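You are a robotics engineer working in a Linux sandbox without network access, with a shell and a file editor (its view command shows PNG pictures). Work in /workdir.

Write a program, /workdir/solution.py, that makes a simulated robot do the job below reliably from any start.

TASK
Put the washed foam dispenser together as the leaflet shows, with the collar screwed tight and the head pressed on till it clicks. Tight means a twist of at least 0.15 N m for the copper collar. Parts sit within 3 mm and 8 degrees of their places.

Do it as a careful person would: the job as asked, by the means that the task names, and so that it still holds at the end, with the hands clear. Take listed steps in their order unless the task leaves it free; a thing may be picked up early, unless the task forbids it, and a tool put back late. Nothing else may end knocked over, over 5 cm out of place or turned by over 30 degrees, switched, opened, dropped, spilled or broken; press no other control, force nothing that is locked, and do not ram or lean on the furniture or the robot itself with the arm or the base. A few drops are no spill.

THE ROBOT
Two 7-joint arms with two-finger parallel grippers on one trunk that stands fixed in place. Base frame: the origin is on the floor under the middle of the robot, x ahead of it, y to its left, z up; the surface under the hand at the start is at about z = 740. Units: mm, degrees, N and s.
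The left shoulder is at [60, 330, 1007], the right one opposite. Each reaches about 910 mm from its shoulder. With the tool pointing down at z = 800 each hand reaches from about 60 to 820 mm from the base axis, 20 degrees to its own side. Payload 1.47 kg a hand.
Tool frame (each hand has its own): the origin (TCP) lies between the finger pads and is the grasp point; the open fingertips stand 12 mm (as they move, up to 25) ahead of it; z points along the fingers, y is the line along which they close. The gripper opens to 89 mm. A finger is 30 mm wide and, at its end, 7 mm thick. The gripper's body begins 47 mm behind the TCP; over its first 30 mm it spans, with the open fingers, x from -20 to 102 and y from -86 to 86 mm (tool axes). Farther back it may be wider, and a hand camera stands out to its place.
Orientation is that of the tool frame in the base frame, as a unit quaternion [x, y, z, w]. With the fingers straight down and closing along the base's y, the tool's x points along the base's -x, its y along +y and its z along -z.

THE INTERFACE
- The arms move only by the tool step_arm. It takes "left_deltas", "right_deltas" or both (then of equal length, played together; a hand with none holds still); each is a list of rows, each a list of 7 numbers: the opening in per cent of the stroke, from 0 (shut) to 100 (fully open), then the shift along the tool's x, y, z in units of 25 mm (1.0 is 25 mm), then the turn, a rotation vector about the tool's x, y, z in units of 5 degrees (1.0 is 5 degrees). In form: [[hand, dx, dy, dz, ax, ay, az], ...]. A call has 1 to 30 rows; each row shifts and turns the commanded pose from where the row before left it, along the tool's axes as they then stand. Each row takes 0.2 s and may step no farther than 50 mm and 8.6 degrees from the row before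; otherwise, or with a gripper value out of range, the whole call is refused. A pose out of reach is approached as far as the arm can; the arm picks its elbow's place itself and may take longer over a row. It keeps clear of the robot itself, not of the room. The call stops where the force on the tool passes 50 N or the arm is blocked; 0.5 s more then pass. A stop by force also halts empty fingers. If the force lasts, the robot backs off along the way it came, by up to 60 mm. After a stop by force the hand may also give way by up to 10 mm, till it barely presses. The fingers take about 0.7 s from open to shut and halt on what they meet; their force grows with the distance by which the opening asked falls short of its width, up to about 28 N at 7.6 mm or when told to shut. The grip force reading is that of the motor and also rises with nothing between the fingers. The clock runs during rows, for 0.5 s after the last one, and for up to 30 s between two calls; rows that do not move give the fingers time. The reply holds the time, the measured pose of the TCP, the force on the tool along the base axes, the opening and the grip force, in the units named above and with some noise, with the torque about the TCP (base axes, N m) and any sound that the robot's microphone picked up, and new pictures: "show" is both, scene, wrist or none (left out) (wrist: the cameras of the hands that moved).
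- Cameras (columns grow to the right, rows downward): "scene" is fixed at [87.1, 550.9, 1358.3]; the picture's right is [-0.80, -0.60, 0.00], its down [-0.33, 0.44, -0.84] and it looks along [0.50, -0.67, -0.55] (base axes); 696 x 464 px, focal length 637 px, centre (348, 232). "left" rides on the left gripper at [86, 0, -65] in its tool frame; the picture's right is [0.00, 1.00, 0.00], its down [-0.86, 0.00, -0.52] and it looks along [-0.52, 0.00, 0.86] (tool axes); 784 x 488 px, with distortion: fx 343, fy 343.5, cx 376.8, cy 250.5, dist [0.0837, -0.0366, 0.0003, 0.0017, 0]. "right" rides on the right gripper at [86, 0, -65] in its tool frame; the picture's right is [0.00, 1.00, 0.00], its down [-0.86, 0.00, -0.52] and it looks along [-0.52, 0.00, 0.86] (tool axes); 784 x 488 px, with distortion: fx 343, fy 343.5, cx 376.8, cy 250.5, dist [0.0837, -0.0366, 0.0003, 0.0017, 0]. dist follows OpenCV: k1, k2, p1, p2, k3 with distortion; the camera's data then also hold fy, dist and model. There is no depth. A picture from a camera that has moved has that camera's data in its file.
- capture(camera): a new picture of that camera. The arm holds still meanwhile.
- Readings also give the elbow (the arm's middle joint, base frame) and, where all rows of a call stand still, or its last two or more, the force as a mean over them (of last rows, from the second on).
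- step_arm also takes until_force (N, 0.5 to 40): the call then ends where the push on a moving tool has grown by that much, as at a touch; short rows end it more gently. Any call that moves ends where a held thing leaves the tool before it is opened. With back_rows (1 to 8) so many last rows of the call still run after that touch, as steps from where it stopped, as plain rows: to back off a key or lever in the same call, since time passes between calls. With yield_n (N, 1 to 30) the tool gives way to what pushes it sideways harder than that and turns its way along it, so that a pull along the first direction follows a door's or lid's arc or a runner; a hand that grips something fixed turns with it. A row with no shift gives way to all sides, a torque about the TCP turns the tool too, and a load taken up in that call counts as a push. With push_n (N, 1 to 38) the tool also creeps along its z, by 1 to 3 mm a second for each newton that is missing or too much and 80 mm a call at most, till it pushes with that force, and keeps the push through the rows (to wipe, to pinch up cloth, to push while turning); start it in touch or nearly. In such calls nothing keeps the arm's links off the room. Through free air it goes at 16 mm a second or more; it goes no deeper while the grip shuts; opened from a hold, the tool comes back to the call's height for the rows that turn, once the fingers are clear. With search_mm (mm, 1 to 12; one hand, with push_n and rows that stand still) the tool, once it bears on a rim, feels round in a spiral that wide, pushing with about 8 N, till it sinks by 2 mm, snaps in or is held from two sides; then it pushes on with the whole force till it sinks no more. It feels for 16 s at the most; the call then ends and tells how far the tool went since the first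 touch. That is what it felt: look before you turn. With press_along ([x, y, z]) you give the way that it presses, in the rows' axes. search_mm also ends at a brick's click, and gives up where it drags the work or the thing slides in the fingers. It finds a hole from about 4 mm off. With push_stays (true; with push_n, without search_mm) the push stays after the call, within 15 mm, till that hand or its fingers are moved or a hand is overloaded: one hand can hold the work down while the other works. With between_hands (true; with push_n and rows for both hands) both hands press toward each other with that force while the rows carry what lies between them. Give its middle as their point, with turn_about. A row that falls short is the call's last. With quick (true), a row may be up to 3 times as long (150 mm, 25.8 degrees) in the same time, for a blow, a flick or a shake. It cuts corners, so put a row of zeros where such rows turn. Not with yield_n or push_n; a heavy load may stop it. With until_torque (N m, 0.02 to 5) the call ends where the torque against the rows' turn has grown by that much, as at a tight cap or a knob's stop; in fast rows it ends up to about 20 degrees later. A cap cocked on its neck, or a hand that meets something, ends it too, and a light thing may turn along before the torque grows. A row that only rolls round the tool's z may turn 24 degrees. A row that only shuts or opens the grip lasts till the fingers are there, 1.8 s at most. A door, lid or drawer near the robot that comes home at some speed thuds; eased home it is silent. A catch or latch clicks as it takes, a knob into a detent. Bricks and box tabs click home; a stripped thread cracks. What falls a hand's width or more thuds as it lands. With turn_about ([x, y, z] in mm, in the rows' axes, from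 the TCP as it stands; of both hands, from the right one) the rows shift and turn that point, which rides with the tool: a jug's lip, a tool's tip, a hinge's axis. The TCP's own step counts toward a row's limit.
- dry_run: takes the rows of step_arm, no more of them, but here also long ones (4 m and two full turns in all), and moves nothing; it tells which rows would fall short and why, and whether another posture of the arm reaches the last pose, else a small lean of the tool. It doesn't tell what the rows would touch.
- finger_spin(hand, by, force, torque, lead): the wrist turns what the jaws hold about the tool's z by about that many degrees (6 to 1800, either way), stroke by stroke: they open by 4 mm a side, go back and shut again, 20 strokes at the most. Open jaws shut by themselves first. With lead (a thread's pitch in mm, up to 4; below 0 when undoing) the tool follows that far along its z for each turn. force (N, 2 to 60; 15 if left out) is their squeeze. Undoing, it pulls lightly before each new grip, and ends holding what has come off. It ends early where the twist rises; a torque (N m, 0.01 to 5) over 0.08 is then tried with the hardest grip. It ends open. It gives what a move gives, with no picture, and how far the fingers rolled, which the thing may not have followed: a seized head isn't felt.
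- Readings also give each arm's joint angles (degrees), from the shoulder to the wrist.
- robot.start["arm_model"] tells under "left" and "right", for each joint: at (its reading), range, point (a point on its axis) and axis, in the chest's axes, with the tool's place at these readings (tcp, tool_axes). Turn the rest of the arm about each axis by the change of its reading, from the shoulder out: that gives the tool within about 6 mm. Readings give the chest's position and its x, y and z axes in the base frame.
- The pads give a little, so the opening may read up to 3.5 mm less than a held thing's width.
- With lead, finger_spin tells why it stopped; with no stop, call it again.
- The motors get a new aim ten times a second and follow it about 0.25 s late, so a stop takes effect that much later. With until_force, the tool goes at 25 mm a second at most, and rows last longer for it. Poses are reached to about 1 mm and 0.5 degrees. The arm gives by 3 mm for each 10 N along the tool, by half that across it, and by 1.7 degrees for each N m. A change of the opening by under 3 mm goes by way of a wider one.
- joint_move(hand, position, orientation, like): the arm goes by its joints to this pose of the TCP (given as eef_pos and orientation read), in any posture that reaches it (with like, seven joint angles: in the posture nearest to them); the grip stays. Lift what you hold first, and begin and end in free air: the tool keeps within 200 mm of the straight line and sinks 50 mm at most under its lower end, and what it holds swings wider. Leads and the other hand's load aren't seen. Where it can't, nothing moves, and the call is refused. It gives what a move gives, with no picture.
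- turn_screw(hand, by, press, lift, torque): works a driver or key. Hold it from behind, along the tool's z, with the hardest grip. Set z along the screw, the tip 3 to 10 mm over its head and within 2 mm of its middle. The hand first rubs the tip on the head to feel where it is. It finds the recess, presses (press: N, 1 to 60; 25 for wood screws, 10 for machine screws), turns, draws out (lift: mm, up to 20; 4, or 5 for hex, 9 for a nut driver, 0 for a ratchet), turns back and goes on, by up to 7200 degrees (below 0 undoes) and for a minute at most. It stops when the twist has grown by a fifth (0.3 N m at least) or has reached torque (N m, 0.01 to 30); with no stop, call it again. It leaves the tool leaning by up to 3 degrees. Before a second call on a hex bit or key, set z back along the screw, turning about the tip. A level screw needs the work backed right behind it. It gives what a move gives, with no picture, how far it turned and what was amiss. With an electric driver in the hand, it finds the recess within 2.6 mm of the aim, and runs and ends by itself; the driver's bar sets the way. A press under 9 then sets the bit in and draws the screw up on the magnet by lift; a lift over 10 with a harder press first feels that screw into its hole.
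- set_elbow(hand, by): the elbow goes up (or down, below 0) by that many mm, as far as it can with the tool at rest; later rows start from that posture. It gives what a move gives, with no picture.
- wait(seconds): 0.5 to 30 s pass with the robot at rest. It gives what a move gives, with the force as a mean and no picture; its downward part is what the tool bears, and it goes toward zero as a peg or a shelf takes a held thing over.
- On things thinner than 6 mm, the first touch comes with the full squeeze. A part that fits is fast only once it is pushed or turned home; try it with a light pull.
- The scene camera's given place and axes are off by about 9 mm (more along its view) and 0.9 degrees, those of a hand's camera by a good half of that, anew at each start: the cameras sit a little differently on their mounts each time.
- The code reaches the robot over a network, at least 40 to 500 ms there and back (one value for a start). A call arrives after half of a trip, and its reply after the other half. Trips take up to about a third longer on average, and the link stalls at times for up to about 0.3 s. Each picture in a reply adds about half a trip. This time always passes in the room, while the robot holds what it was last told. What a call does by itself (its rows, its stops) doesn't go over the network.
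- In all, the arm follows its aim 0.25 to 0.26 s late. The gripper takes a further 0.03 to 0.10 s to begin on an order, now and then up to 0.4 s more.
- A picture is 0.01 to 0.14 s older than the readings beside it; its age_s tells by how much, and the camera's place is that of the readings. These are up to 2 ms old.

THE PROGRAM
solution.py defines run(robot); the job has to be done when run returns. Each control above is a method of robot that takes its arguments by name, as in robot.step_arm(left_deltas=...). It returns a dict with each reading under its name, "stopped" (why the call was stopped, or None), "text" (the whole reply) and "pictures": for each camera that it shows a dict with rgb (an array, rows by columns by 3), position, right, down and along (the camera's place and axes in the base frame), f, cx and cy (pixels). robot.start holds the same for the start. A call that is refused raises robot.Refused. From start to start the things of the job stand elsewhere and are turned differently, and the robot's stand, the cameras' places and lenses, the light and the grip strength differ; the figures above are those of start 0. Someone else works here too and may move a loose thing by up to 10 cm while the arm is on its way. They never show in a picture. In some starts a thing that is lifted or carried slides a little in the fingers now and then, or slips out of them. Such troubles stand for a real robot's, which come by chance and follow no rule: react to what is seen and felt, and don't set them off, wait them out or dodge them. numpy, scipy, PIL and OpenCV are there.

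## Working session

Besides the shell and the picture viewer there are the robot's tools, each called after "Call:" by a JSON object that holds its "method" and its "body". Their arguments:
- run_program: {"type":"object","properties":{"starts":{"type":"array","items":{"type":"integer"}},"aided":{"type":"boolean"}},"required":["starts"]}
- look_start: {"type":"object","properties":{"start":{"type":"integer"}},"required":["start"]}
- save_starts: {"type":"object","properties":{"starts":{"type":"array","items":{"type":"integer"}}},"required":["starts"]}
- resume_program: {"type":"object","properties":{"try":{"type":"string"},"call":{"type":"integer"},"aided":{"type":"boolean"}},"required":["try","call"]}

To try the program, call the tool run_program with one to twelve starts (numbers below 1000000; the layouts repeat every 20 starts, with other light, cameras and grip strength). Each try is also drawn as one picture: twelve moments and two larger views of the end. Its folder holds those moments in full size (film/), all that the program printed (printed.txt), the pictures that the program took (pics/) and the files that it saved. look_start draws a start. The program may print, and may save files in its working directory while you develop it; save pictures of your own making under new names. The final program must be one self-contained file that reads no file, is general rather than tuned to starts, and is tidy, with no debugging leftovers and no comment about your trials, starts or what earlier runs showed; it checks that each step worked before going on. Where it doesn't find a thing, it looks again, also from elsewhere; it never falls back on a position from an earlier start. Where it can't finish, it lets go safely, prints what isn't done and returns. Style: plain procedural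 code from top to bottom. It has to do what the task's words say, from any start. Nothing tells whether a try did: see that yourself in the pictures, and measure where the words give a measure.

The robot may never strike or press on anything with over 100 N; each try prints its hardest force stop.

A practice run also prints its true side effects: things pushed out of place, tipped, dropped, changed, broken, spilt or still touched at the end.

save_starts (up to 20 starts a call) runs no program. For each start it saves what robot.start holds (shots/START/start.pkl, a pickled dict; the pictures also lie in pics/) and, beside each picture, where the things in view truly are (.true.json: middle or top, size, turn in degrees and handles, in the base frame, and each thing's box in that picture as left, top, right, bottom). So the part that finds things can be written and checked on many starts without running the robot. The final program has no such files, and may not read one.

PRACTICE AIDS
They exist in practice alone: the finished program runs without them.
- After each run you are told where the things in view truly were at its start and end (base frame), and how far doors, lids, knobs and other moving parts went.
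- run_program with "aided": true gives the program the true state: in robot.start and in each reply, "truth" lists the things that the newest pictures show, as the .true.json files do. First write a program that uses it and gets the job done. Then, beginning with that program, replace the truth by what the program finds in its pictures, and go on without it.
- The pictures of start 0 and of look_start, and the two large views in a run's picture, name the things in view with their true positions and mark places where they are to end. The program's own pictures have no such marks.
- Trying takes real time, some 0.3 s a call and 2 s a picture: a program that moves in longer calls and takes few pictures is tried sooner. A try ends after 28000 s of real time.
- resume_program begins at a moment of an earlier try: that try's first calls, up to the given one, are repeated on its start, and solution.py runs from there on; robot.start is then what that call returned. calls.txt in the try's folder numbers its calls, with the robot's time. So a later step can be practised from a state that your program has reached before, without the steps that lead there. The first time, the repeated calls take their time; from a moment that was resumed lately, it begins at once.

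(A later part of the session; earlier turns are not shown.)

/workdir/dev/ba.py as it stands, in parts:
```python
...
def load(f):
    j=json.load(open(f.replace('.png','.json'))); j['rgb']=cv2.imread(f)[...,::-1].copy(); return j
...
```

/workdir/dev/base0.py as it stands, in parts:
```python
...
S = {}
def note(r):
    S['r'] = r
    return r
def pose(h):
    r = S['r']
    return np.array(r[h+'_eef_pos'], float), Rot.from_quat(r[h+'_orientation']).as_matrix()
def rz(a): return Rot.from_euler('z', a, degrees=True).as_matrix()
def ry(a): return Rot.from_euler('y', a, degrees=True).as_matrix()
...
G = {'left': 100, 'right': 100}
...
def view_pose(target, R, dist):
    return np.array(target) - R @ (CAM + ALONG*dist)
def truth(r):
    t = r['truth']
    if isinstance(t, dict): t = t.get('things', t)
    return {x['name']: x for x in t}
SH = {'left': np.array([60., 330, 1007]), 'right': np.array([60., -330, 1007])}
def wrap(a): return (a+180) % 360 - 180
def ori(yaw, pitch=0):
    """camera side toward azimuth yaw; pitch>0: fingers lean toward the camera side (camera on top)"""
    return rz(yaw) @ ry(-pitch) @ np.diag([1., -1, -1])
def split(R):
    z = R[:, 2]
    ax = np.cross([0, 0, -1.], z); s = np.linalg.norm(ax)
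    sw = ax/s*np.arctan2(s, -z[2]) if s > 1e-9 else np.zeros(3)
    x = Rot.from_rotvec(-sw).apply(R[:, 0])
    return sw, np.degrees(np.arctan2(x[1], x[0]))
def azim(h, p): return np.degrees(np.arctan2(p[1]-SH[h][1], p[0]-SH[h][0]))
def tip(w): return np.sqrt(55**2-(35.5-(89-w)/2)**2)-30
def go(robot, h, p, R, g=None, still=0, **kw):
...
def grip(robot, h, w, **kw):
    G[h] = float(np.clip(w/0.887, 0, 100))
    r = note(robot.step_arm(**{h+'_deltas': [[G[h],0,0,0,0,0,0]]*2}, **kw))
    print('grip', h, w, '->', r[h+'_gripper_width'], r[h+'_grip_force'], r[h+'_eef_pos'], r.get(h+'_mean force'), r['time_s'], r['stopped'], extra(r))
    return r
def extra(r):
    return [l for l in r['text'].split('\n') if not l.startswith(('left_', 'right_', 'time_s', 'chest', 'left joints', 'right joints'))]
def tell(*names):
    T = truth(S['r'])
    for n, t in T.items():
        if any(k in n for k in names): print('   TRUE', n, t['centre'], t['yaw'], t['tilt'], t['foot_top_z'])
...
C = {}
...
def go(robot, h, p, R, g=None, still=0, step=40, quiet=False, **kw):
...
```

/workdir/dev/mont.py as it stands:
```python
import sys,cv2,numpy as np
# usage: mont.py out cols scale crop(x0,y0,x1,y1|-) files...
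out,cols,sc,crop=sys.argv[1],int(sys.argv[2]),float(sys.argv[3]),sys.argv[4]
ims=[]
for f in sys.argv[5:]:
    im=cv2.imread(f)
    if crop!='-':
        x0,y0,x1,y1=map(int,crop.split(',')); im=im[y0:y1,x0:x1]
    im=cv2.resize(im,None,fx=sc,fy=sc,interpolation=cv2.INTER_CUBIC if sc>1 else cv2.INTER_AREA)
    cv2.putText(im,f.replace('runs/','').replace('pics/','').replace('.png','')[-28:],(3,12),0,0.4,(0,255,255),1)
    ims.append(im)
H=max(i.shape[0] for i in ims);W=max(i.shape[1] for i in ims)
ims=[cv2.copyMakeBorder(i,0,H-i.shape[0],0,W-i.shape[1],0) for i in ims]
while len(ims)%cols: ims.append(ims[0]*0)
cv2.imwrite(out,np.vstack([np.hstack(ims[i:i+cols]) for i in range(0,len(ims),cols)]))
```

```bash
cd /workdir; cat dev/base0.py > solution.py; cat >> solution.py <<'E'
def run(robot):
    note(robot.start)
    h = 'left'
    go(robot, h, [400, 200, 1030], ori(-100), g=80, quiet=True)
    T = truth(S['r'])
    b = np.array(T['stoneware dispenser']['centre']); b[2] = 0
    c = np.array(T['copper collar']['centre']); c[2] = 740
    R = ori(azim(h, c)-60)
    p = c + Z*(tip(47)+6)
    go(robot, h, [p[0], p[1], 1000], R, g=70/.887, quiet=True)
    go(robot, h, p+Z*35, R, quiet=True)
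    go(robot, h, p, R, until_force=3, step=10, quiet=True)
    grip(robot, h, 0)
    go(robot, h, [p[0], p[1], 1020], R, quiet=True)
    off = tip(47)+6
    R = ori(azim(h, b)+90)
    go(robot, h, b+Z*1020, R, quiet=True)
    go(robot, h, b+Z*(920+off), R, quiet=True)
    go(robot, h, b+Z*(877+off), R, step=3, until_force=3, quiet=True)
    for d in [(0,0),(.7,0),(-.7,0),(0,.7),(0,-.7),(1.4,0),(-1.4,0),(0,1.4),(0,-1.4)]:
        q = b+[*d, 0]
        go(robot, h, q+Z*(876+off), R, quiet=True)
        r = go(robot, h, q+Z*(855+off), R, step=2, until_force=2.5, quiet=True)
        if pose(h)[0][2] < 865+off: break
    def rep(tag):
        r = S['r']; T = truth(r)
        print(tag, (r['stopped'] or '')[:60], r['time_s'], pose(h)[0], round(split(pose(h)[1])[1]), r['left_ft_force'], r['left_torque'], 'B', T['stoneware dispenser']['centre'][:2], T['stoneware dispenser']['yaw'], 'C', T['copper collar']['foot_top_z'], wrap(T['copper collar']['yaw']-T['stoneware dispenser']['yaw']))
    rep('seat')
    z = pose(h)[0][2]
    for i in range(7):
        r = note(robot.step_arm(left_deltas=[[0,0,0,0,0,0,2]]*18, push_n=15, until_torque=0.1)); C[h] = None
        rep('stroke')
        p = pose(h)[0]; stop = r['stopped']
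        grip(robot, h, 58); 
        go(robot, h, p+Z*8, pose(h)[1], quiet=True); rep('up8'); C[h] = None
        z -= 1.5
        r = note(robot.step_arm(left_deltas=[[G[h],0,0,0,0,0,-float((azim(h, b)+90-split(pose(h)[1])[1]+20) % 360-20)/45]]*9))
        go(robot, h, [p[0], p[1], z], R, quiet=True)
        grip(robot, h, 0)
        if stop: break
    for i in range(3):
        r = note(robot.step_arm(left_deltas=[[0,0,0,0,0,0,0]]*4+[[0,0,0,0,0,0,.4]]*20, push_n=20, until_torque=0.2+0.1*i)); C[h] = None
        rep('tight')
        r = note(robot.wait(seconds=0.5)); rep('wait')
        grip(robot, h, 58); rep('open')
        grip(robot, h, 0)
E
```

```text
(no output)
```

Call:
{"method": "resume_program", "body": {"try": "005_start22", "call": 76, "aided": true}}

```text
start 22: the program ran to its end; ended at 312 s after 65 calls; force stops 0; side effects: fo collar is still touched; picture: runs/008_start22/film.png
truly, at the start (base frame, mm): stoneware dispenser middle [466.0, 134.0, 802.0], turned -154.0 degrees; pump barrel middle [442.0, -41.0, 764.0], turned 90.0 degrees; valve rod middle [363.0, 34.0, 778.0], turned -91.0 degrees; pump spring middle [402.0, -1.0, 763.0], turned -172.0 degrees; pump piston middle [348.0, 203.0, 763.0], turned 23.0 degrees; foam screen middle [501.0, -77.0, 751.0], turned -106.0 degrees; copper collar middle [301.0, 108.0, 756.0], turned -101.0 degrees; foamer head middle [272.0, -15.0, 757.0], turned -69.0 degrees; foam dispenser leaflet middle [668.0, 72.0, 873.0], turned -104.0 degrees; small silicone mat middle [397.0, -72.0, 753.0], turned -91.0 degrees
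truly, at the end (base frame, mm): stoneware dispenser middle [502.0, 119.0, 802.0], turned 114.0 degrees; pump barrel middle [502.0, 119.0, 814.0], turned -89.0 degrees; pump piston middle [502.0, 119.0, 881.0], turned -89.0 degrees; foam screen middle [502.0, 119.0, 902.0], turned 135.0 degrees; copper collar middle [502.0, 119.0, 867.0], turned -33.0 degrees; foamer head middle [272.0, -15.0, 757.0], turned -69.0 degrees; foam dispenser leaflet middle [668.0, 72.0, 873.0], turned -104.0 degrees; small silicone mat middle [397.0, -72.0, 753.0], turned -91.0 degrees
02] B [485.0, 119.0] 113.0 C [854.0, 887.0] -99.0
grip left 0 -> 48.8 27.5 [488.0, 127.8, 881.9] [0.76, -0.44, 1.54] 255.0 None []
stroke  259.6 [490.3 124.1 878.9] -116 [-0.8, -3.0, 14.2] [-0.03, -0.05, -0.05] B [491.0, 124.0] 124.0 C [852.0, 889.0] 107.0
grip left 58 -> 57.9 0.0 [490.1, 124.1, 878.9] [-0.16, 0.06, 0.21] 261.4 None []
up8  262.4 [488.  127.8 878.1] -116 [0.0, 0.0, 0.8] [0.02, 0.01, 0.02] B [489.0, 120.0] 124.0 C [853.0, 886.0] 107.0
grip left 0 -> 47.4 27.5 [490.4, 123.8, 880.4] [0.87, -0.42, 1.72] 267.9 None []
stroke  272.3 [492.7 119.3 877.3] -116 [1.1, -5.2, 14.3] [-0.17, -0.02, 0.01] B [494.0, 120.0] 136.0 C [851.0, 885.0] -49.0
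grip left 58 -> 58.6 0.0 [493.1, 120.2, 877.3] [0.13, 0.09, -0.13] 274.1 None []
up8  275.1 [489.8 122.7 875.4] -116 [0.9, -0.3, -0.2] [-0.05, 0.01, 0.03] B [493.0, 120.0] 136.0 C [851.0, 884.0] -49.0
grip left 0 -> 47.2 28.3 [492.9, 119.3, 878.0] [-0.22, 0.13, -0.11] 280.5 None []
tight  286.1 [495.  119.3 877.7] 24 [-4.9, 2.6, 19.0] [0.3, 0.18, 0.04] B [495.0, 120.0] 135.0 C [851.0, 885.0] -88.0
wait  287.4 [495.  119.3 877.7] 24 [-4.7, 2.7, 19.1] [0.24, 0.15, 0.0] B [495.0, 120.0] 136.0 C [851.0, 885.0] -89.0
grip left 58 -> 58.4 0.0 [494.8, 119.3, 877.7] [-0.2, 0.06, 0.12] 289.1 None []
open  289.1 [494.8 119.3 877.7] 24 [-0.1, 0.3, -0.8] [0.02, 0.02, 0.0] B [494.0, 120.0] 136.0 C [851.0, 884.0] -89.0
grip left 0 -> 47.2 27.8 [494.9, 119.5, 877.8] [-0.26, 0.34, 0.13] 291.0 None []
tight  296.6 [498.6 117.7 877.4] -16 [-3.3, 2.5, 19.8] [0.08, 0.16, 0.01] B [497.0, 119.0] 135.0 C [851.0, 886.0] -128.0
wait  297.9 [498.7 117.7 877.4] -16 [-4.1, 3.2, 20.9] [0.07, 0.09, 0.04] B [497.0, 119.0] 135.0 C [851.0, 885.0] -128.0
grip left 58 -> 58.4 0.0 [498.6, 117.7, 877.4] [0.13, 0.1, 0.16] 299.6 None []
open  299.6 [498.6 117.7 877.4] -16 [-0.4, 0.2, 0.4] [-0.01, -0.01, 0.0] B [495.0, 120.0] 134.0 C [851.0, 884.0] -127.0
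grip left 0 -> 47.1 28.0 [498.8, 118.1, 877.6] [-0.1, 0.15, -0.07] 301.5 None []
tight  307.1 [504.9 115.5 876.6] -56 [1.8, -0.4, 19.3] [0.02, 0.08, 0.13] B [503.0, 119.0] 114.0 C [851.0, 884.0] -147.0
wait  308.4 [504.9 115.5 876.6] -56 [1.5, -0.9, 18.8] [-0.01, 0.09, 0.08] B [503.0, 119.0] 114.0 C [851.0, 884.0] -147.0
grip left 58 -> 58.2 0.0 [504.5, 116.0, 876.6] [-0.02, 0.24, 0.05] 310.6 None []
open  310.6 [504.5 116.  876.6] -56 [-0.6, -0.2, 0.1] [0.01, 0.0, 0.02] B [502.0, 119.0] 114.0 C [851.0, 884.0] -147.0
grip left 0 -> 47.2 27.8 [504.5, 116.0, 876.7] [-0.09, 0.06, 0.11] 312.1 None []
```

```bash
cd /workdir; d=$(ls -d runs/* | tail -1); grep -v ^grip $d/printed.txt | head -12 | cut -c1-200;  tail -1 $d/calls.txt
```

```text
seat stopped in row 10 (left hand): the force on the tool changed 189.7 [466.2 133.9 888.9] 64 [-0.5, -0.3, 0.0] [0.02, -0.04, 0.02] B [465.0, 133.0] -154.0 C [860.0, 893.0] -142.0
stroke  194.1 [467.8 133.5 887.3] -116 [-0.6, 2.5, 13.1] [0.03, 0.15, 0.02] B [468.0, 134.0] -161.0 C [858.0, 891.0] 45.0
up8  197.0 [466.3 133.7 887.2] -116 [-0.1, 0.6, 0.7] [0.01, 0.0, 0.02] B [468.0, 134.0] -161.0 C [858.0, 891.0] 45.0
stroke  206.5 [472.1 132.6 886.5] -116 [0.5, 1.7, 15.2] [0.03, 0.26, -0.01] B [473.0, 132.0] -173.0 C [857.0, 891.0] -123.0
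up8  209.2 [467.9 132.5 885.9] -116 [0.4, 1.0, 0.3] [-0.01, 0.02, 0.03] B [473.0, 133.0] -173.0 C [857.0, 890.0] -123.0
stroke  219.4 [475.5 131.8 883.3] -116 [-1.3, 2.4, 13.7] [0.0, 0.21, 0.0] B [477.0, 134.0] -170.0 C [854.0, 895.0] 109.0
up8  222.3 [472.5 132.3 882.2] -116 [1.2, 0.3, 0.0] [-0.02, -0.01, 0.0] B [479.0, 141.0] -170.0 C [856.0, 889.0] 109.0
stroke  234.6 [481.8 127.4 884.3] -116 [3.2, -3.5, 15.0] [-0.34, -0.21, 0.03] B [480.0, 113.0] 98.0 C [855.0, 893.0] 69.0
up8  237.4 [475.8 132.2 880.2] -116 [0.7, -0.4, 0.4] [0.0, 0.0, -0.02] B [477.0, 112.0] 98.0 C [855.0, 893.0] 70.0
stroke  247.3 [487.9 127.5 877.6] -116 [2.5, 2.3, 14.0] [-0.19, -0.09, 0.02] B [482.0, 113.0] 112.0 C [853.0, 893.0] -99.0
up8  250.1 [482.6 126.9 876.3] -116 [-0.1, -0.9, -0.2] [0.0, 0.01, -0.02] B [485.0, 119.0] 113.0 C [854.0, 887.0] -99.0
stroke  259.6 [490.3 124.1 878.9] -116 [-0.8, -3.0, 14.2] [-0.03, -0.05, -0.05] B [491.0, 124.0] 124.0 C [852.0, 889.0] 107.0
141 312.1 s step_arm
```

```bash
cd /workdir; cat dev/base0.py > solution.py; cat >> solution.py <<'E'
def run(robot):
    note(robot.start)
    h = 'left'
    go(robot, h, [400, 200, 1030], ori(-100), g=80, quiet=True)
    T = truth(S['r'])
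    b = np.array(T['stoneware dispenser']['centre']); b[2] = 0
    c = np.array(T['copper collar']['centre']); c[2] = 740
    R = ori(azim(h, c)-60)
    p = c + Z*(tip(47)+6)
    go(robot, h, [p[0], p[1], 1000], R, g=70/.887, quiet=True)
    go(robot, h, p+Z*35, R, quiet=True)
    go(robot, h, p, R, until_force=3, step=10, quiet=True)
    grip(robot, h, 0)
    go(robot, h, [p[0], p[1], 1020], R, quiet=True)
    a = azim('right', b)
    Rh = ori(a+180-20, -58)
    ph = b+Z*818-Rh[:, 2]*10
    go(robot, 'right', ph-Rh[:, 2]*60+Z*100, Rh, g=100)
    go(robot, 'right', ph-Rh[:, 2]*70, Rh, g=100)
    r = go(robot, 'right', ph, Rh, until_force=4); print(r['right_joint angles'])
    grip(robot, 'right', 0, show='both'); tell('stone')
    off = tip(47)+6
    R = ori(100)
    go(robot, h, b+Z*1020, R, quiet=True)
    go(robot, h, b+Z*(920+off), R, quiet=True)
    go(robot, h, b+Z*(877+off), R, step=3, until_force=3, quiet=True)
    for d in [(0,0),(.7,0),(-.7,0),(0,.7),(0,-.7),(1.4,0),(-1.4,0),(0,1.4),(0,-1.4)]:
        q = b+[*d, 0]
        go(robot, h, q+Z*(876+off), R, quiet=True)
        r = go(robot, h, q+Z*(855+off), R, step=2, until_force=2.5, quiet=True)
        if pose(h)[0][2] < 865+off: break
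    def rep(tag):
        r = S['r']; T = truth(r)
        print(tag, [e[:70] for e in extra(r)], r['time_s'], pose(h)[0], round(split(pose(h)[1])[1]), r['left_ft_force'], r['left_torque'], r['right_torque'], 'B', T['stoneware dispenser']['centre'][:2], T['stoneware dispenser']['yaw'], 'C', T['copper collar']['foot_top_z'], wrap(T['copper collar']['yaw']-T['stoneware dispenser']['yaw']))
    rep('seat')
    p = pose(h)[0]
    for i in range(8):
        r = note(robot.step_arm(left_deltas=[[0,0,0,.125/25,0,0,3]]*12, until_torque=0.1)); C[h] = None
        rep('stroke')
        if r['stopped']: break
        r = note(robot.step_arm(left_deltas=[[63,0,0,0,0,0,0]]+[[63,0,0,0,0,0,-4.5]]*8+[[63,0,0,0,0,0,0]]*2+[[0,0,0,0,0,0,0]]))
    for t in (.2, .3, .3):
        grip(robot, h, 56); grip(robot, h, 0)
        r = note(robot.step_arm(left_deltas=[[0,0,0,0,0,0,.3]]*30, until_torque=t)); C[h] = None
        rep('tight')
        r = note(robot.wait(seconds=0.5)); rep('wait')
    grip(robot, h, 58, show='both'); rep('open')
    robot.capture(camera='right')
    go(robot, h, b+Z*1020, pose(h)[1], quiet=True)
    t = T['foamer head']; a = np.radians(t['yaw'])
    print(t)
    go(robot, h, view_pose(t['centre'], ori(0), 300), ori(0), still=1, show='wrist')
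E
```

```text
(no output)
```

Call:
{"method": "resume_program", "body": {"try": "005_start22", "call": 76, "aided": true}}

```text
start 22: the program ran to its end; ended at 304 s after 48 calls; force stops 0; side effects: none; picture: runs/009_start22/film.png
truly, at the start (base frame, mm): stoneware dispenser middle [466.0, 134.0, 802.0], turned -154.0 degrees; pump barrel middle [442.0, -41.0, 764.0], turned 90.0 degrees; valve rod middle [363.0, 34.0, 778.0], turned -91.0 degrees; pump spring middle [402.0, -1.0, 763.0], turned -172.0 degrees; pump piston middle [348.0, 203.0, 763.0], turned 23.0 degrees; foam screen middle [501.0, -77.0, 751.0], turned -106.0 degrees; copper collar middle [301.0, 108.0, 756.0], turned -101.0 degrees; foamer head middle [272.0, -15.0, 757.0], turned -69.0 degrees; foam dispenser leaflet middle [668.0, 72.0, 873.0], turned -104.0 degrees; small silicone mat middle [397.0, -72.0, 753.0], turned -91.0 degrees
truly, at the end (base frame, mm): stoneware dispenser middle [464.0, 134.0, 802.0], turned -54.0 degrees; pump piston middle [464.0, 134.0, 881.0], turned 94.0 degrees; foam screen middle [464.0, 134.0, 902.0], turned -40.0 degrees; copper collar middle [464.0, 134.0, 868.0], turned -35.0 degrees; foamer head middle [272.0, -15.0, 757.0], turned -69.0 degrees; small silicone mat middle [397.0, -72.0, 753.0], turned -91.0 degrees; foam dispenser leaflet middle [668.0, 72.0, 873.0], turned -104.0 degrees
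0.02, -0.03] B [466.0, 133.0] -89.0 C [856.0, 890.0] -171.0
stroke [] 237.6 [465.2 134.2 884. ] -80 [0.0, -0.4, 0.7] [0.02, -0.04, 0.03] [0.0, -0.01, 0.01] B [465.0, 135.0] 156.0 C [856.0, 889.0] 124.0
stroke [] 244.9 [466.3 134.  882.7] -80 [-0.4, 1.1, 2.5] [0.01, -0.09, -0.02] [-0.02, -0.02, -0.01] B [466.0, 132.0] 90.0 C [855.0, 888.0] 10.0
stroke [] 252.2 [465.8 134.3 881.5] -80 [0.1, 1.2, 0.3] [0.1, 0.02, 0.0] [0.01, 0.01, 0.0] B [465.0, 136.0] 46.0 C [853.0, 887.0] -126.0
stroke [] 260.1 [465.8 134.6 880.3] -80 [-1.3, 1.7, 3.6] [0.07, 0.02, -0.02] [0.0, -0.05, -0.01] B [466.0, 132.0] -8.0 C [852.0, 886.0] 108.0
grip left 56 -> 56.5 0.1 [465.9, 133.6, 880.3] [0.11, -0.3, -0.43] 266.0 None []
grip left 0 -> 47.0 27.6 [465.7, 133.6, 880.3] [-0.63, -0.07, 0.06] 267.9 None []
tight [] 274.6 [465.2 134.6 879.9] 55 [0.5, 1.3, -0.6] [0.05, -0.07, -0.02] [-0.01, 0.0, -0.03] B [465.0, 133.0] -20.0 C [852.0, 885.0] 74.0
wait [] 275.9 [465.2 134.5 879.9] 55 [0.4, 0.6, -0.9] [0.05, -0.02, 0.0] [-0.03, 0.02, 0.01] B [465.0, 133.0] -20.0 C [852.0, 885.0] 74.0
grip left 56 -> 56.3 0.1 [465.3, 134.5, 879.9] [0.07, 0.23, -0.13] 277.2 None []
grip left 0 -> 47.1 27.5 [465.1, 134.6, 880.0] [-0.29, 0.2, 0.04] 278.8 None []
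tight [] 285.6 [465.6 134.3 879.8] 10 [0.1, 0.0, 0.6] [-0.01, -0.02, 0.04] [0.02, 0.0, 0.02] B [464.0, 134.0] -43.0 C [852.0, 885.0] 53.0
wait [] 286.8 [465.6 134.3 879.8] 10 [-0.2, 0.7, 0.0] [0.0, 0.03, -0.04] [0.02, -0.01, -0.02] B [464.0, 134.0] -43.0 C [852.0, 885.0] 53.0
grip left 56 -> 56.5 0.1 [465.6, 134.3, 879.8] [0.01, 0.06, 0.12] 288.2 None []
grip left 0 -> 47.3 28.4 [465.6, 134.3, 879.9] [-0.13, 0.1, 0.02] 290.1 None []
tight [] 296.9 [465.7 133.7 879.6] -35 [0.6, 0.9, 0.4] [0.04, -0.07, -0.02] [-0.03, 0.0, 0.0] B [464.0, 135.0] -54.0 C [852.0, 885.0] 19.0
wait [] 298.2 [465.7 133.7 879.6] -35 [0.4, 0.1, 0.4] [0.01, -0.04, -0.02] [-0.02, -0.01, 0.0] B [464.0, 135.0] -54.0 C [852.0, 885.0] 19.0
grip left 58 -> 58.2 0.1 [465.7, 133.7, 879.6] [0.07, -0.16, 0.05] 299.6 None []
open [] 299.6 [465.7 133.7 879.6] -35 [0.5, 0.0, -0.8] [0.0, -0.02, 0.01] [-0.02, 0.03, 0.05] B [464.0, 134.0] -54.0 C [852.0, 885.0] 19.0
{'name': 'foamer head', 'centre': [272.0, -15.0, 757.0], 'size': [54.0, 32.0, 34.0], 'yaw': -69.0, 'tilt': 0, 'foot_top_z': [740.0, 774.0]}
go   l [341.5 -15.  948.5] err [17.3 19.5 12.1] [ 1.5 -1.  -1.6] F [11.5, 18.6, 12.5] w 61.9 t 303.9 ['left hand out of reach, approached as far as the arm can: row 6 (row 6: the arm would meet']
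```

```bash
cd /workdir; d=$(ls -d runs/* | tail -1); head -15 $d/printed.txt | cut -c1-230;  tail -1 $d/calls.txt;  python3 dev/mont.py v/a.png 3 .66 - $(ls $d/pics/*.png | tail -6)
```

```text
grip left 0 -> 47.2 27.9 [300.4, 108.3, 769.8] [0.06, 0.03, 0.14] 173.4 None []
go   r [414.  105.4 955.1] err [-15.3 -70.5   9.8] [ 17.   18.5 -16.9] F [2.2, -1.8, -0.2] w 88.9 t 182.7 ['right hand out of reach, approached as far as the arm can: row 1 (row 1: the arm would mee']
go   r [406.6 101.3 860.4] err [-40.3 -37.9  19.8] [ 16.9  18.6 -17.2] F [-0.1, -0.2, -0.6] w 88.9 t 184.1 []
go   r [458.6 129.9 823.3] err [-45.9 -40.6  12.4] [ 16.8  18.3 -17.2] F [-0.7, 0.6, -0.1] w 88.9 t 187.6 []
[-62.6, -44.4, 112.8, 142.6, -16.9, -26.7, -88.0]
grip right 0 -> 0.0 23.4 [412.7, 88.9, 835.8] [0.01, -0.11, 0.02] 189.4 None []
   TRUE stoneware dispenser [466.0, 134.0, 802.0] -154.0 0 [740.0, 865.0]
seat ['stopped in row 10 (left hand): the force on the tool changed by as muc'] 204.9 [466.3 134.1 889.5] 100 [-0.4, -1.0, -0.4] [-0.01, -0.02, 0.0] [0.0, -0.01, 0.01] B [466.0, 134.0] -154.0 C [860.0, 893.0] -105.0
stroke [] 208.1 [465.7 134.4 888.6] -80 [0.6, -0.4, 0.6] [-0.14, -0.01, 0.03] [0.01, -0.01, 0.0] B [465.0, 135.0] 107.0 C [859.0, 892.0] 174.0
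stroke [] 215.5 [466.1 134.3 887.5] -80 [-0.4, 1.0, -0.2] [0.04, 0.0, 0.02] [0.02, 0.02, 0.04] B [466.0, 134.0] 77.0 C [858.0, 891.0] 24.0
stroke [] 222.8 [466.1 134.1 886.1] -80 [0.6, 1.3, 3.2] [0.0, 0.0, -0.02] [0.01, -0.03, 0.01] B [466.0, 135.0] -9.0 C [857.0, 890.0] -71.0
stroke [] 230.2 [465.8 134.4 885.1] -80 [-0.8, -0.2, -0.2] [0.04, -0.03, -0.01] [-0.03, 0.02, -0.03] B [466.0, 133.0] -89.0 C [856.0, 890.0] -171.0
stroke [] 237.6 [465.2 134.2 884. ] -80 [0.0, -0.4, 0.7] [0.02, -0.04, 0.03] [0.0, -0.01, 0.01] B [465.0, 135.0] 156.0 C [856.0, 889.0] 124.0
stroke [] 244.9 [466.3 134.  882.7] -80 [-0.4, 1.1, 2.5] [0.01, -0.09, -0.02] [-0.02, -0.02, -0.01] B [466.0, 132.0] 90.0 C [855.0, 888.0] 10.0
stroke [] 252.2 [465.8 134.3 881.5] -80 [0.1, 1.2, 0.3] [0.1, 0.02, 0.0] [0.01, 0.01, 0.0] B [465.0, 136.0] 46.0 C [853.0, 887.0] -126.0
124 303.9 s step_arm
```

View /workdir/v/a.png

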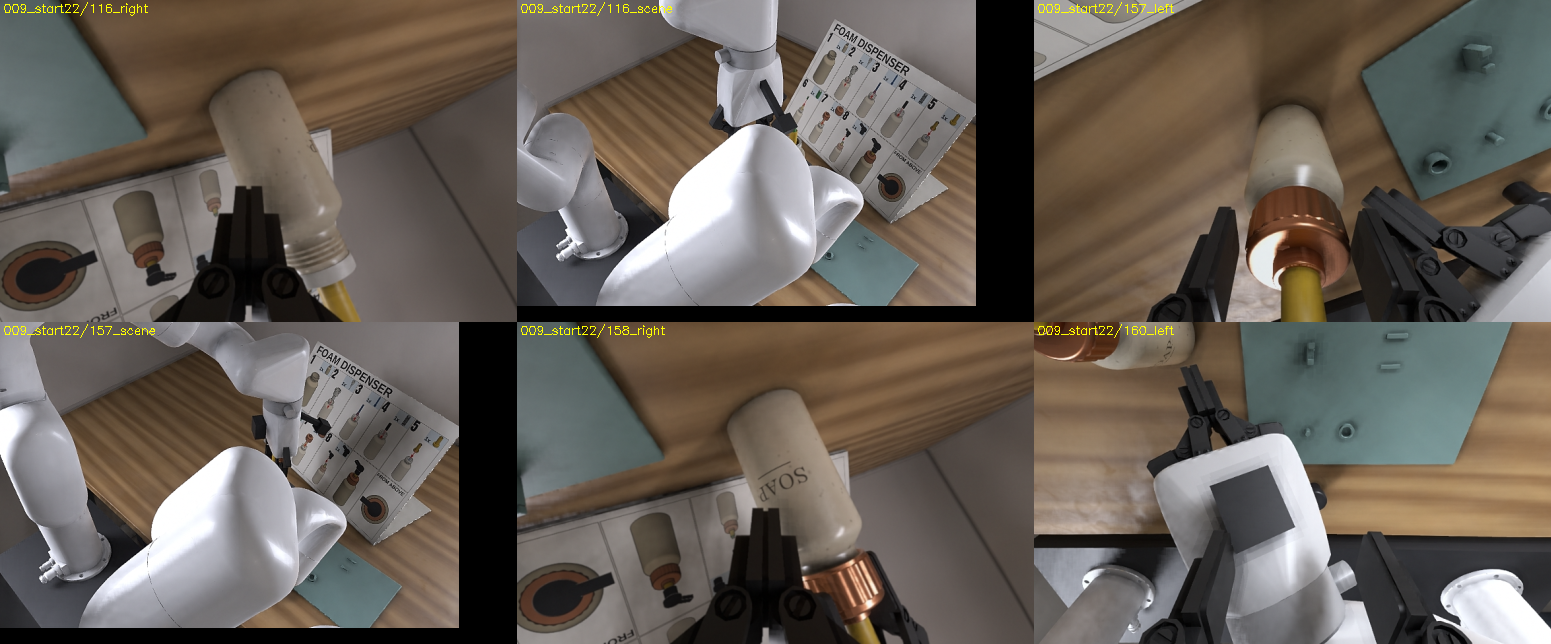

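```bash
cd /workdir
cat > dev/kin.py <<'E'
UPPER, UPPER_SET, FORE, FORE_SET, WRIST_SET, HAND = 293., 52.5, 342.5, 77.5, 76., 247.
LIMITS = np.array([[-175, -116, -175, -3, -175, -95, -175], [175, 118, 175, 181, 175, 178, 175]], float)
MIRROR = {'left': np.array([-1, 1, -1, 1, -1, 1, -1]), 'right': np.ones(7)}
def unit(v): return v/np.maximum(np.linalg.norm(v, axis=-1, keepdims=True), 1e-9)
def dot(a, b): return np.sum(a*b, axis=-1)
def forward(h, joints):
    q = joints*MIRROR[h]
    R = rz(q[0]) @ ry(q[1]) @ rz(q[2])
    elbow = SH[h] + R @ [UPPER_SET, 0, UPPER]
    R = R @ ry(q[3])
    wrist = elbow + R @ [-FORE_SET, 0, FORE]
    R = R @ rz(q[4]) @ ry(q[5])
    return elbow, wrist, wrist + R @ [-WRIST_SET, 0, HAND], R @ rz(q[6]+180)
def postures(h, p, R):
    roll = np.tile(np.radians(np.arange(-174., 175)), 2)
    side = np.repeat([1., -1.], len(roll)//2)
    out = np.outer(np.cos(roll), R[:, 0]) - np.outer(np.sin(roll), R[:, 1])
    hinge = np.cross(out, R[:, 2])
    span = p - HAND*R[:, 2] - WRIST_SET*out - SH[h]
    d = np.linalg.norm(span, axis=1); e = span/d[:, None]
    a, b = np.hypot(UPPER, UPPER_SET), np.hypot(FORE, FORE_SET)
    with np.errstate(invalid='ignore', divide='ignore'):
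        lift = np.arccos((a*a+d*d-b*b)/(2*a*d)) + np.arctan2(UPPER_SET, UPPER)
        dip = np.arccos((b*b+d*d-a*a)/(2*b*d)) + np.arctan2(FORE_SET, FORE)
        up = unit(Z - e*e[:, 2:]); across = np.cross(up, e)
        c, s = dot(hinge, up), dot(hinge, across)
        swivel = np.arctan2(s, c) + side*np.arccos(dot(hinge, e)/np.tan(dip)/np.hypot(c, s))
    n = up*np.cos(swivel)[:, None] + across*np.sin(swivel)[:, None]
    upper = e*np.cos(lift)[:, None] + n*np.sin(lift)[:, None]
    fore = e*np.cos(dip)[:, None] - n*np.sin(dip)[:, None]
    knee = np.cross(n, e)
    pivot = unit(np.cross(Z, upper)); pivot *= np.sign(dot(pivot, knee))[:, None]
    def ang(u, v, ax): return np.arctan2(dot(np.cross(u, v), ax), dot(u, v))
    q = np.degrees(np.stack([np.arctan2(-pivot[:, 0], pivot[:, 1]), ang(Z, upper, pivot), ang(pivot, knee, upper), lift+dip, ang(knee, hinge, fore), ang(fore, R[:, 2], hinge), roll], 1))*MIRROR[h]
    return q, wrap(np.degrees(swivel)), d
def ik(h, p, R):
    q, sw, d = postures(h, p, R)
    room = np.minimum(q-LIMITS[0], LIMITS[1]-q).min(1)
    cost = (sw/25)**2 + (np.maximum(0, 30-room)/10)**2 + (np.maximum(0, d-610)/15)**2 + (q[:, 4]/150)**2 + (q[:, 2]/60)**2
    cost[~np.isfinite(cost) | (room < 5) | (d > 640)] = np.inf
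    i = np.argmin(cost)
    return q[i], cost[i]
E
cat dev/base0.py dev/kin.py > dev/t.py; cat >> dev/t.py <<'E'
import time
for s in range(4):
    st=pickle.load(open(f'shots/{s}/start.pkl','rb'))
    for h in SH:
        e,w,p,R=forward(h,np.array(st[h+'_joint angles']))
        t=time.time();q,c=ik(h,p,R);t=time.time()-t
        e2,w2,p2,R2=forward(h,q)
        print(np.round(p-st[h+'_eef_pos'],1),np.round(e-st[h+'_elbow'],1),np.round(np.diag(R),3),np.round(q),round(c,2),np.round(p2-p,1),np.abs(R2-R).max().round(3),round(t,4))
for b in ([466,134],[508,378],[564,68],[302,241]):
  b=np.r_[b,818.]
  for o in (0,10,20,40,-20):
    R=ori(azim('right',b)+180+o,-58); q,c=ik('right',b-R[:,2]*10,R); print(b,o,np.round(q),round(c,1),forward('right',q)[1].round())
E
python3 dev/t.py
```

```text
[ 0.4 -0.1  0.2] [0.5 1.8 1.6] [-1.  1. -1.] [  36.  -16.   -0.  113.   -0.   83. -144.] 0.0 [ 0. -0. -0.] 0.0 0.0011
[-0.4 -0.  -0.1] [-0.5  0.3 -2.5] [-1.  1. -1.] [  69.  -30.  -52.  119.  -23.   81. -155.] 3.34 [ 0. -0.  0.] 0.0 0.0007
[0.3 0.2 0.1] [0.9 1.6 0.4] [-1.  1. -1.] [-51. -15.  -1. 119.  -0.  76. 128.] 0.0 [-0. -0.  0.] 0.0 0.0007
[ 0.5 -0.5  0. ] [-2.4  0.2 -1.7] [-1.  1. -1.] [  50.  -12.  -22.  117.   -5.   74. -150.] 0.44 [ 0. -0.  0.] 0.0 0.0007
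[ 0.1 -0.3 -0.4] [-1.3  0.6  1.4] [-1.  1. -1.] [  60.  -36.  -45.  124.  -25.   83. -156.] 3.8 [ 0.  0. -0.] 0.0 0.0007
[-0.2 -0.5 -0.1] [-1.6 -2.1  0.8] [-1.  1. -1.] [  39.   -6.    3.  104.    0.   83. -138.] 0.0 [ 0.  0. -0.] 0.0 0.0007
[-0.1  0.1 -0.6] [-0.3 -0.2  1.2] [-1.  1. -1.] [  52.  -31.  -27.  117.  -14.   91. -152.] 1.59 [-0.  0. -0.] 0.0 0.0007
[-0.4  0.2 -0.1] [5.4 0.7 0. ] [-1.  1. -1.] [  44.   -6.  -13.  110.   -1.   76. -149.] 0.21 [ 0. -0.  0.] 0.0 0.0007
[466. 134. 818.] 0 [  78.   43.  -36.  131.  -15.  -49. -149.] 1.5 [329. -82. 899.]
[466. 134. 818.] 10 [  67.   43.  -32.  128.  -31.  -54. -150.] 1.3 [ 368. -102.  898.]
[466. 134. 818.] 20 [ 46.  26.  -1. 120. 134.  29.  29.] 0.8 [ 366.  -23. 1011.]
[466. 134. 818.] 40 [  26.   49.   -1.  101.  -85.  -50. -144.] 0.3 [ 505. -117.  902.]
[466. 134. 818.] -20 [  52.   26.    1.  120. -134.   29.  -29.] 0.8 [ 324.   14. 1011.]
[508. 378. 818.] 0 [  59.   66.  -10.   69.  -29.  -14. -146.] 0.2 [410. 143. 901.]
[508. 378. 818.] 10 [61. 65. -1. 58. 96.  6. 81.] 0.8 [358. 211. 964.]
[508. 378. 818.] 20 [54. 64.  7. 60. 83. 14. 80.] 0.5 [390. 188. 965.]
[508. 378. 818.] 40 [49. 70.  5. 49. 68. 39. 83.] 2.5 [462. 157. 962.]
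[508. 378. 818.] -20 [ 62.  64.  -7.  60. -83.  14. -80.] 0.5 [387. 190. 965.]
[564.  68. 818.] 0 [  65.   44.  -34.  126.  -16.  -46. -149.] 1.4 [ 390. -119.  899.]
[564.  68. 818.] 10 [  54.   44.  -29.  122.  -32.  -50. -149.] 1.1 [ 425. -147.  899.]
[564.  68. 818.] 20 [ 36.  29.  -1. 114. 132.  27.  32.] 0.8 [ 433.  -67. 1009.]
[564.  68. 818.] 40 [  22.   53.   -8.   92.  -84.  -53. -137.] 0.4 [ 565. -185.  907.]
[564.  68. 818.] -20 [  40.   29.    1.  114. -132.   27.  -32.] 0.8 [ 402.  -28. 1009.]
[302. 241. 818.] 0 [  96.   43.  -36.  131.  -15.  -49. -149.] 1.5 [240.  -7. 899.]
[302. 241. 818.] 10 [  86.   44.  -33.  127.  -31.  -53. -149.] 1.3 [283. -14. 899.]
[302. 241. 818.] 20 [ 63.  26.  -0. 119. 134.  28.  29.] 0.8 [ 256.   60. 1011.]
[302. 241. 818.] 40 [  46.   49.   -2.  100.  -84.  -51. -143.] 0.3 [419.  15. 903.]
[302. 241. 818.] -20 [  71.   26.    0.  119. -134.   28.  -29.] 0.8 [ 204.   82. 1011.]
```

```bash
cd /workdir; cat >> dev/kin.py <<'E'
def jm(robot, h, p, R):
    p = np.array(p, float)
    q, c = ik(h, p, R); t = S['r']['time_s']; q0 = np.array(S['r'][h+'_joint angles'])
    try:
        r = note(robot.joint_move(hand=h, position=p.tolist(), orientation=Rot.from_matrix(R).as_quat().tolist(), like=q.tolist()))
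    except robot.Refused as e:
        print('REFUSED', h, p, e); return
    C[h] = (p, R)
    print('jm', h[0], p.round(), 'err', (pose(h)[0]-p).round(1), 'dq', np.abs(q-q0).max().round(), 'qerr', (r[h+'_joint angles']-q).round(), 'dt', round(r['time_s']-t, 1), extra(r))
E
cat dev/base0.py dev/kin.py > solution.py; cat >> solution.py <<'E'
def run(robot):
    note(robot.start)
    log = []
    for h, s in (('left', 1), ('right', -1)):
        jm(robot, h, [250, s*500, 1060], ori(s*130))
    for h, s in (('left', 1), ('right', -1)):
        for x, y, yaw, pitch in ((350, 250, 135, -5), (450, 230, 80, 5), (470, 150, 0, 20), (450, 30, -80, 10)):
            jm(robot, h, [x, s*y, 1040], ori(s*yaw, pitch))
            r = robot.capture(camera=h)
            log.append({k: v for k, v in r.items() if k != 'pictures'})
        jm(robot, h, [250, s*500, 1060], ori(s*40))
    log.append(S['r']['truth'])
    pickle.dump(log, open('log.pkl', 'wb'))
    print(' '*2000)
E
```

```text
(no output)
```

Call:
{"method": "run_program", "body": {"starts": [4,5,6,9], "aided": true}}

```text
start 4: the program ran to its end; ended at 40 s after 20 calls; force stops 0; side effects: none; picture: runs/010_start4/film.png
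truly, at the start (base frame, mm): stoneware dispenser middle [576.0, 154.0, 802.0], turned 80.0 degrees; pump barrel middle [545.0, -87.0, 764.0], turned 91.0 degrees; valve rod middle [464.0, -14.0, 778.0], turned -89.0 degrees; pump spring middle [635.0, -63.0, 758.0], turned -45.0 degrees; pump piston middle [379.0, -121.0, 763.0], turned 157.0 degrees; foam screen middle [388.0, 15.0, 751.0], turned 105.0 degrees; copper collar middle [361.0, -214.0, 756.0], turned -15.0 degrees; foamer head middle [456.0, -304.0, 757.0], turned 41.0 degrees; small silicone mat middle [501.0, -119.0, 753.0], turned -89.0 degrees
truly, at the end (base frame, mm): stoneware dispenser middle [576.0, 154.0, 802.0], turned 80.0 degrees; pump barrel middle [545.0, -87.0, 764.0], turned 91.0 degrees; valve rod middle [464.0, -14.0, 778.0], turned -89.0 degrees; pump spring middle [635.0, -63.0, 758.0], turned -45.0 degrees; pump piston middle [379.0, -121.0, 763.0], turned 157.0 degrees; foam screen middle [388.0, 15.0, 751.0], turned 105.0 degrees; copper collar middle [361.0, -214.0, 756.0], turned -15.0 degrees; foamer head middle [456.0, -304.0, 757.0], turned 41.0 degrees
3.3 []
jm r [ 350. -250. 1040.] err [0.4 0.  0.1] dq 58.0 qerr [-1. -0.  1.  0.  1.  0. -1.] dt 2.2 []
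jm r [ 450. -230. 1040.] err [ 0.5 -0.3 -0.9] dq 47.0 qerr [ 2.  0. -2.  0. -0. -0.  0.] dt 2.6 []
jm r [ 470. -150. 1040.] err [-0.2  0.5  0.2] dq 65.0 qerr [ 2. -0. -1.  0. -1. -0.  0.] dt 3.0 []
jm r [ 450.  -30. 1040.] err [ 0.   0.  -0.3] dq 81.0 qerr [ 0.  0. -0.  0. -0. -0.  0.] dt 3.2 []
jm r [ 250. -500. 1060.] err [-0.5  0.  -0.3] dq 83.0 qerr [ 1. -0. -1.  0. -1. -0.  1.] dt 3.3 []

start 5: the program ran to its end; ended at 32 s after 20 calls; force stops 0; side effects: none; picture: runs/010_start5/film.png
truly, at the start (base frame, mm): stoneware dispenser middle [485.0, 259.0, 802.0], turned 164.0 degrees; pump barrel middle [419.0, 13.0, 764.0], turned 92.0 degrees; valve rod middle [337.0, 85.0, 778.0], turned -88.0 degrees; pump spring middle [493.0, 98.0, 758.0], turned -83.0 degrees; pump piston middle [520.0, -118.0, 763.0], turned -105.0 degrees; foam screen middle [435.0, 124.0, 745.0], turned 13.0 degrees; copper collar middle [406.0, -170.0, 759.0], turned 104.0 degrees; foamer head middle [347.0, 191.0, 757.0], turned 166.0 degrees; small silicone mat middle [375.0, -19.0, 753.0], turned -88.0 degrees; foam dispenser leaflet middle [669.0, 248.0, 873.0], turned -91.0 degrees
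truly, at the end (base frame, mm): stoneware dispenser middle [485.0, 259.0, 802.0], turned 164.0 degrees; pump barrel middle [419.0, 13.0, 764.0], turned 92.0 degrees; valve rod middle [337.0, 85.0, 778.0], turned -88.0 degrees; pump spring middle [493.0, 98.0, 758.0], turned -83.0 degrees; pump piston middle [520.0, -118.0, 763.0], turned -105.0 degrees; foam screen middle [435.0, 124.0, 745.0], turned 13.0 degrees; copper collar middle [406.0, -170.0, 759.0], turned 104.0 degrees; foamer head middle [347.0, 191.0, 757.0], turned 166.0 degrees
2.3 []
jm r [ 350. -250. 1040.] err [-0.3  0.  -0.1] dq 59.0 qerr [-1.  0.  1. -0.  1.  0. -1.] dt 1.9 []
jm r [ 450. -230. 1040.] err [ 1.   0.2 -0.1] dq 47.0 qerr [ 2.  0. -2. -0. -0.  0.  0.] dt 1.8 []
jm r [ 470. -150. 1040.] err [ 0.1 -0.2 -0.1] dq 65.0 qerr [ 2.  0. -2. -0. -0. -0.  0.] dt 2.0 []
jm r [ 450.  -30. 1040.] err [0.3 0.2 0.4] dq 81.0 qerr [ 0.  0. -0. -0. -0.  0.  0.] dt 2.5 []
jm r [ 250. -500. 1060.] err [-0.1 -0.2  0.1] dq 83.0 qerr [ 1.  0. -1.  0. -1. -0.  1.] dt 2.3 []

start 6: the program ran to its end; ended at 35 s after 20 calls; force stops 0; side effects: none; picture: runs/010_start6/film.png
truly, at the start (base frame, mm): stoneware dispenser middle [414.0, 168.0, 802.0], turned -83.0 degrees; pump barrel middle [493.0, -43.0, 764.0], turned 97.0 degrees; valve rod middle [405.0, 21.0, 778.0], turned -83.0 degrees; pump spring middle [537.0, 161.0, 758.0], turned 63.0 degrees; pump piston middle [533.0, 46.0, 766.0], turned 96.0 degrees; foam screen middle [612.0, -173.0, 751.0], turned 47.0 degrees; copper collar middle [484.0, -165.0, 761.0], turned -95.0 degrees; foamer head middle [375.0, 91.0, 757.0], turned -177.0 degrees; small silicone mat middle [452.0, -79.0, 753.0], turned -83.0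 degrees
truly, at the end (base frame, mm): stoneware dispenser middle [414.0, 168.0, 802.0], turned -83.0 degrees; pump barrel middle [493.0, -43.0, 764.0], turned 97.0 degrees; valve rod middle [405.0, 21.0, 778.0], turned -83.0 degrees; pump spring middle [537.0, 161.0, 758.0], turned 63.0 degrees; pump piston middle [533.0, 46.0, 766.0], turned 96.0 degrees; foam screen middle [612.0, -173.0, 751.0], turned 47.0 degrees; copper collar middle [484.0, -165.0, 761.0], turned -95.0 degrees; foamer head middle [375.0, 91.0, 757.0], turned -177.0 degrees
2.8 []
jm r [ 350. -250. 1040.] err [-0.2  0.8 -0.1] dq 58.0 qerr [-1. -0.  1.  0.  1. -0. -1.] dt 2.0 []
jm r [ 450. -230. 1040.] err [0.3 0.5 0.2] dq 47.0 qerr [ 2.  0. -2. -0. -0.  0.  0.] dt 2.1 []
jm r [ 470. -150. 1040.] err [-0.4  0.3 -0.2] dq 65.0 qerr [ 2.  0. -1. -0. -1.  0.  1.] dt 2.5 []
jm r [ 450.  -30. 1040.] err [-0.3 -0.1 -0.3] dq 82.0 qerr [ 0.  0. -0.  0. -0.  0.  0.] dt 2.8 []
jm r [ 250. -500. 1060.] err [-0.4 -0.3  0.3] dq 83.0 qerr [ 1. -0. -1.  0. -1. -0.  1.] dt 2.8 []

start 9: the program ran to its end; ended at 32 s after 20 calls; force stops 0; side effects: none; picture: runs/010_start9/film.png
truly, at the start (base frame, mm): stoneware dispenser middle [508.0, 378.0, 802.0], turned -30.0 degrees; pump barrel middle [535.0, 61.0, 764.0], turned 90.0 degrees; valve rod middle [455.0, 135.0, 778.0], turned -90.0 degrees; pump spring middle [411.0, 88.0, 763.0], turned -56.0 degrees; pump piston middle [601.0, 42.0, 763.0], turned 64.0 degrees; foam screen middle [538.0, -179.0, 751.0], turned 90.0 degrees; copper collar middle [395.0, 142.0, 760.0], turned 3.0 degrees; foamer head middle [381.0, 11.0, 752.0], turned 51.0 degrees; small silicone mat middle [490.0, 30.0, 753.0], turned -90.0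 degrees; foam dispenser leaflet middle [747.0, 129.0, 873.0], turned -86.0 degrees
truly, at the end (base frame, mm): stoneware dispenser middle [508.0, 378.0, 802.0], turned -30.0 degrees; pump barrel middle [535.0, 61.0, 764.0], turned 90.0 degrees; valve rod middle [455.0, 135.0, 778.0], turned -90.0 degrees; pump spring middle [411.0, 88.0, 763.0], turned -56.0 degrees; pump piston middle [601.0, 42.0, 763.0], turned 64.0 degrees; copper collar middle [395.0, 142.0, 760.0], turned 3.0 degrees; foamer head middle [381.0, 11.0, 752.0], turned 51.0 degrees
 []
jm r [ 350. -250. 1040.] err [-0.2  1.   0. ] dq 59.0 qerr [-1.  0.  1. -0.  1.  0. -0.] dt 2.0 []
jm r [ 450. -230. 1040.] err [ 0.7  0.1 -0.1] dq 48.0 qerr [ 2.  0. -2. -0. -0. -0.  0.] dt 2.2 []
jm r [ 470. -150. 1040.] err [-0.2  0.   0.5] dq 65.0 qerr [ 2.  0. -2. -0. -1.  0.  0.] dt 2.5 []
jm r [ 450.  -30. 1040.] err [ 0.2 -0.2  0. ] dq 81.0 qerr [ 0. -0. -0.  0. -0. -0.  0.] dt 2.9 []
jm r [ 250. -500. 1060.] err [-0.5  0.1 -0.2] dq 83.0 qerr [ 1. -0. -1.  0. -1. -0.  1.] dt 2.8 []
```

```bash
cd /workdir; ls -ld --time-style=full-iso runs/* | tail -4; d=$(ls -d runs/* | tail -1); head -12 $d/printed.txt | cut -c1-230; ls $d; python3 -c "
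import pickle; print(list(pickle.load(open('$d/log.pkl','rb'))[0]))"; python3 dev/mont.py v/a.png 3 .66 - $(ls $d/pics/*.png | tail -9)
```

```text
drwxr-xr-x 4 agent agent 4096 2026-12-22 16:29:08.157351764 +0000 runs/010_start4
drwxr-xr-x 4 agent agent 4096 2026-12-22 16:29:00.024023793 +0000 runs/010_start5
drwxr-xr-x 4 agent agent 4096 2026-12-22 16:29:03.353351588 +0000 runs/010_start6
drwxr-xr-x 4 agent agent 4096 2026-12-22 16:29:02.285351549 +0000 runs/010_start9
jm l [ 250.  500. 1060.] err [ 0.1  0.5 -0.4] dq 64.0 qerr [-0.  0.  0. -0.  0.  0. -0.] dt 2.1 []
jm r [ 250. -500. 1060.] err [ 0.1 -0.6  0.1] dq 228.0 qerr [-1. -0.  1.  0.  0. -0. -1.] dt 5.4 []
jm l [ 350.  250. 1040.] err [ 0.4 -0.2 -0.5] dq 58.0 qerr [-1.  0.  1.  0.  1. -0. -0.] dt 2.0 []
jm l [ 450.  230. 1040.] err [ 0.  -0.5 -0.3] dq 48.0 qerr [ 2.  0. -2. -0. -1.  0.  1.] dt 2.2 []
jm l [ 470.  150. 1040.] err [ 0.3 -0.2  0.4] dq 66.0 qerr [ 2.  0. -2. -0. -1.  0.  0.] dt 2.5 []
jm l [ 450.   30. 1040.] err [ 0.4 -0.3  0.3] dq 81.0 qerr [ 0. -0. -0.  0. -0. -0.  0.] dt 2.9 []
jm l [ 250.  500. 1060.] err [-0.7 -0.2 -0.5] dq 83.0 qerr [ 1. -0. -1.  0. -1. -0.  1.] dt 2.8 []
jm r [ 350. -250. 1040.] err [-0.2  1.   0. ] dq 59.0 qerr [-1.  0.  1. -0.  1.  0. -0.] dt 2.0 []
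jm r [ 450. -230. 1040.] err [ 0.7  0.1 -0.1] dq 48.0 qerr [ 2.  0. -2. -0. -0. -0.  0.] dt 2.2 []
jm r [ 470. -150. 1040.] err [-0.2  0.   0.5] dq 65.0 qerr [ 2.  0. -2. -0. -1.  0.  0.] dt 2.5 []
jm r [ 450.  -30. 1040.] err [ 0.2 -0.2  0. ] dq 81.0 qerr [ 0. -0. -0.  0. -0. -0.  0.] dt 2.9 []
jm r [ 250. -500. 1060.] err [-0.5  0.1 -0.2] dq 83.0 qerr [ 1. -0. -1.  0. -1. -0.  1.] dt 2.8 []
calls.txt
film
film.png
log.pkl
pics
printed.txt
solution.py
['stopped', 'text', 'taken', 'truth']
```

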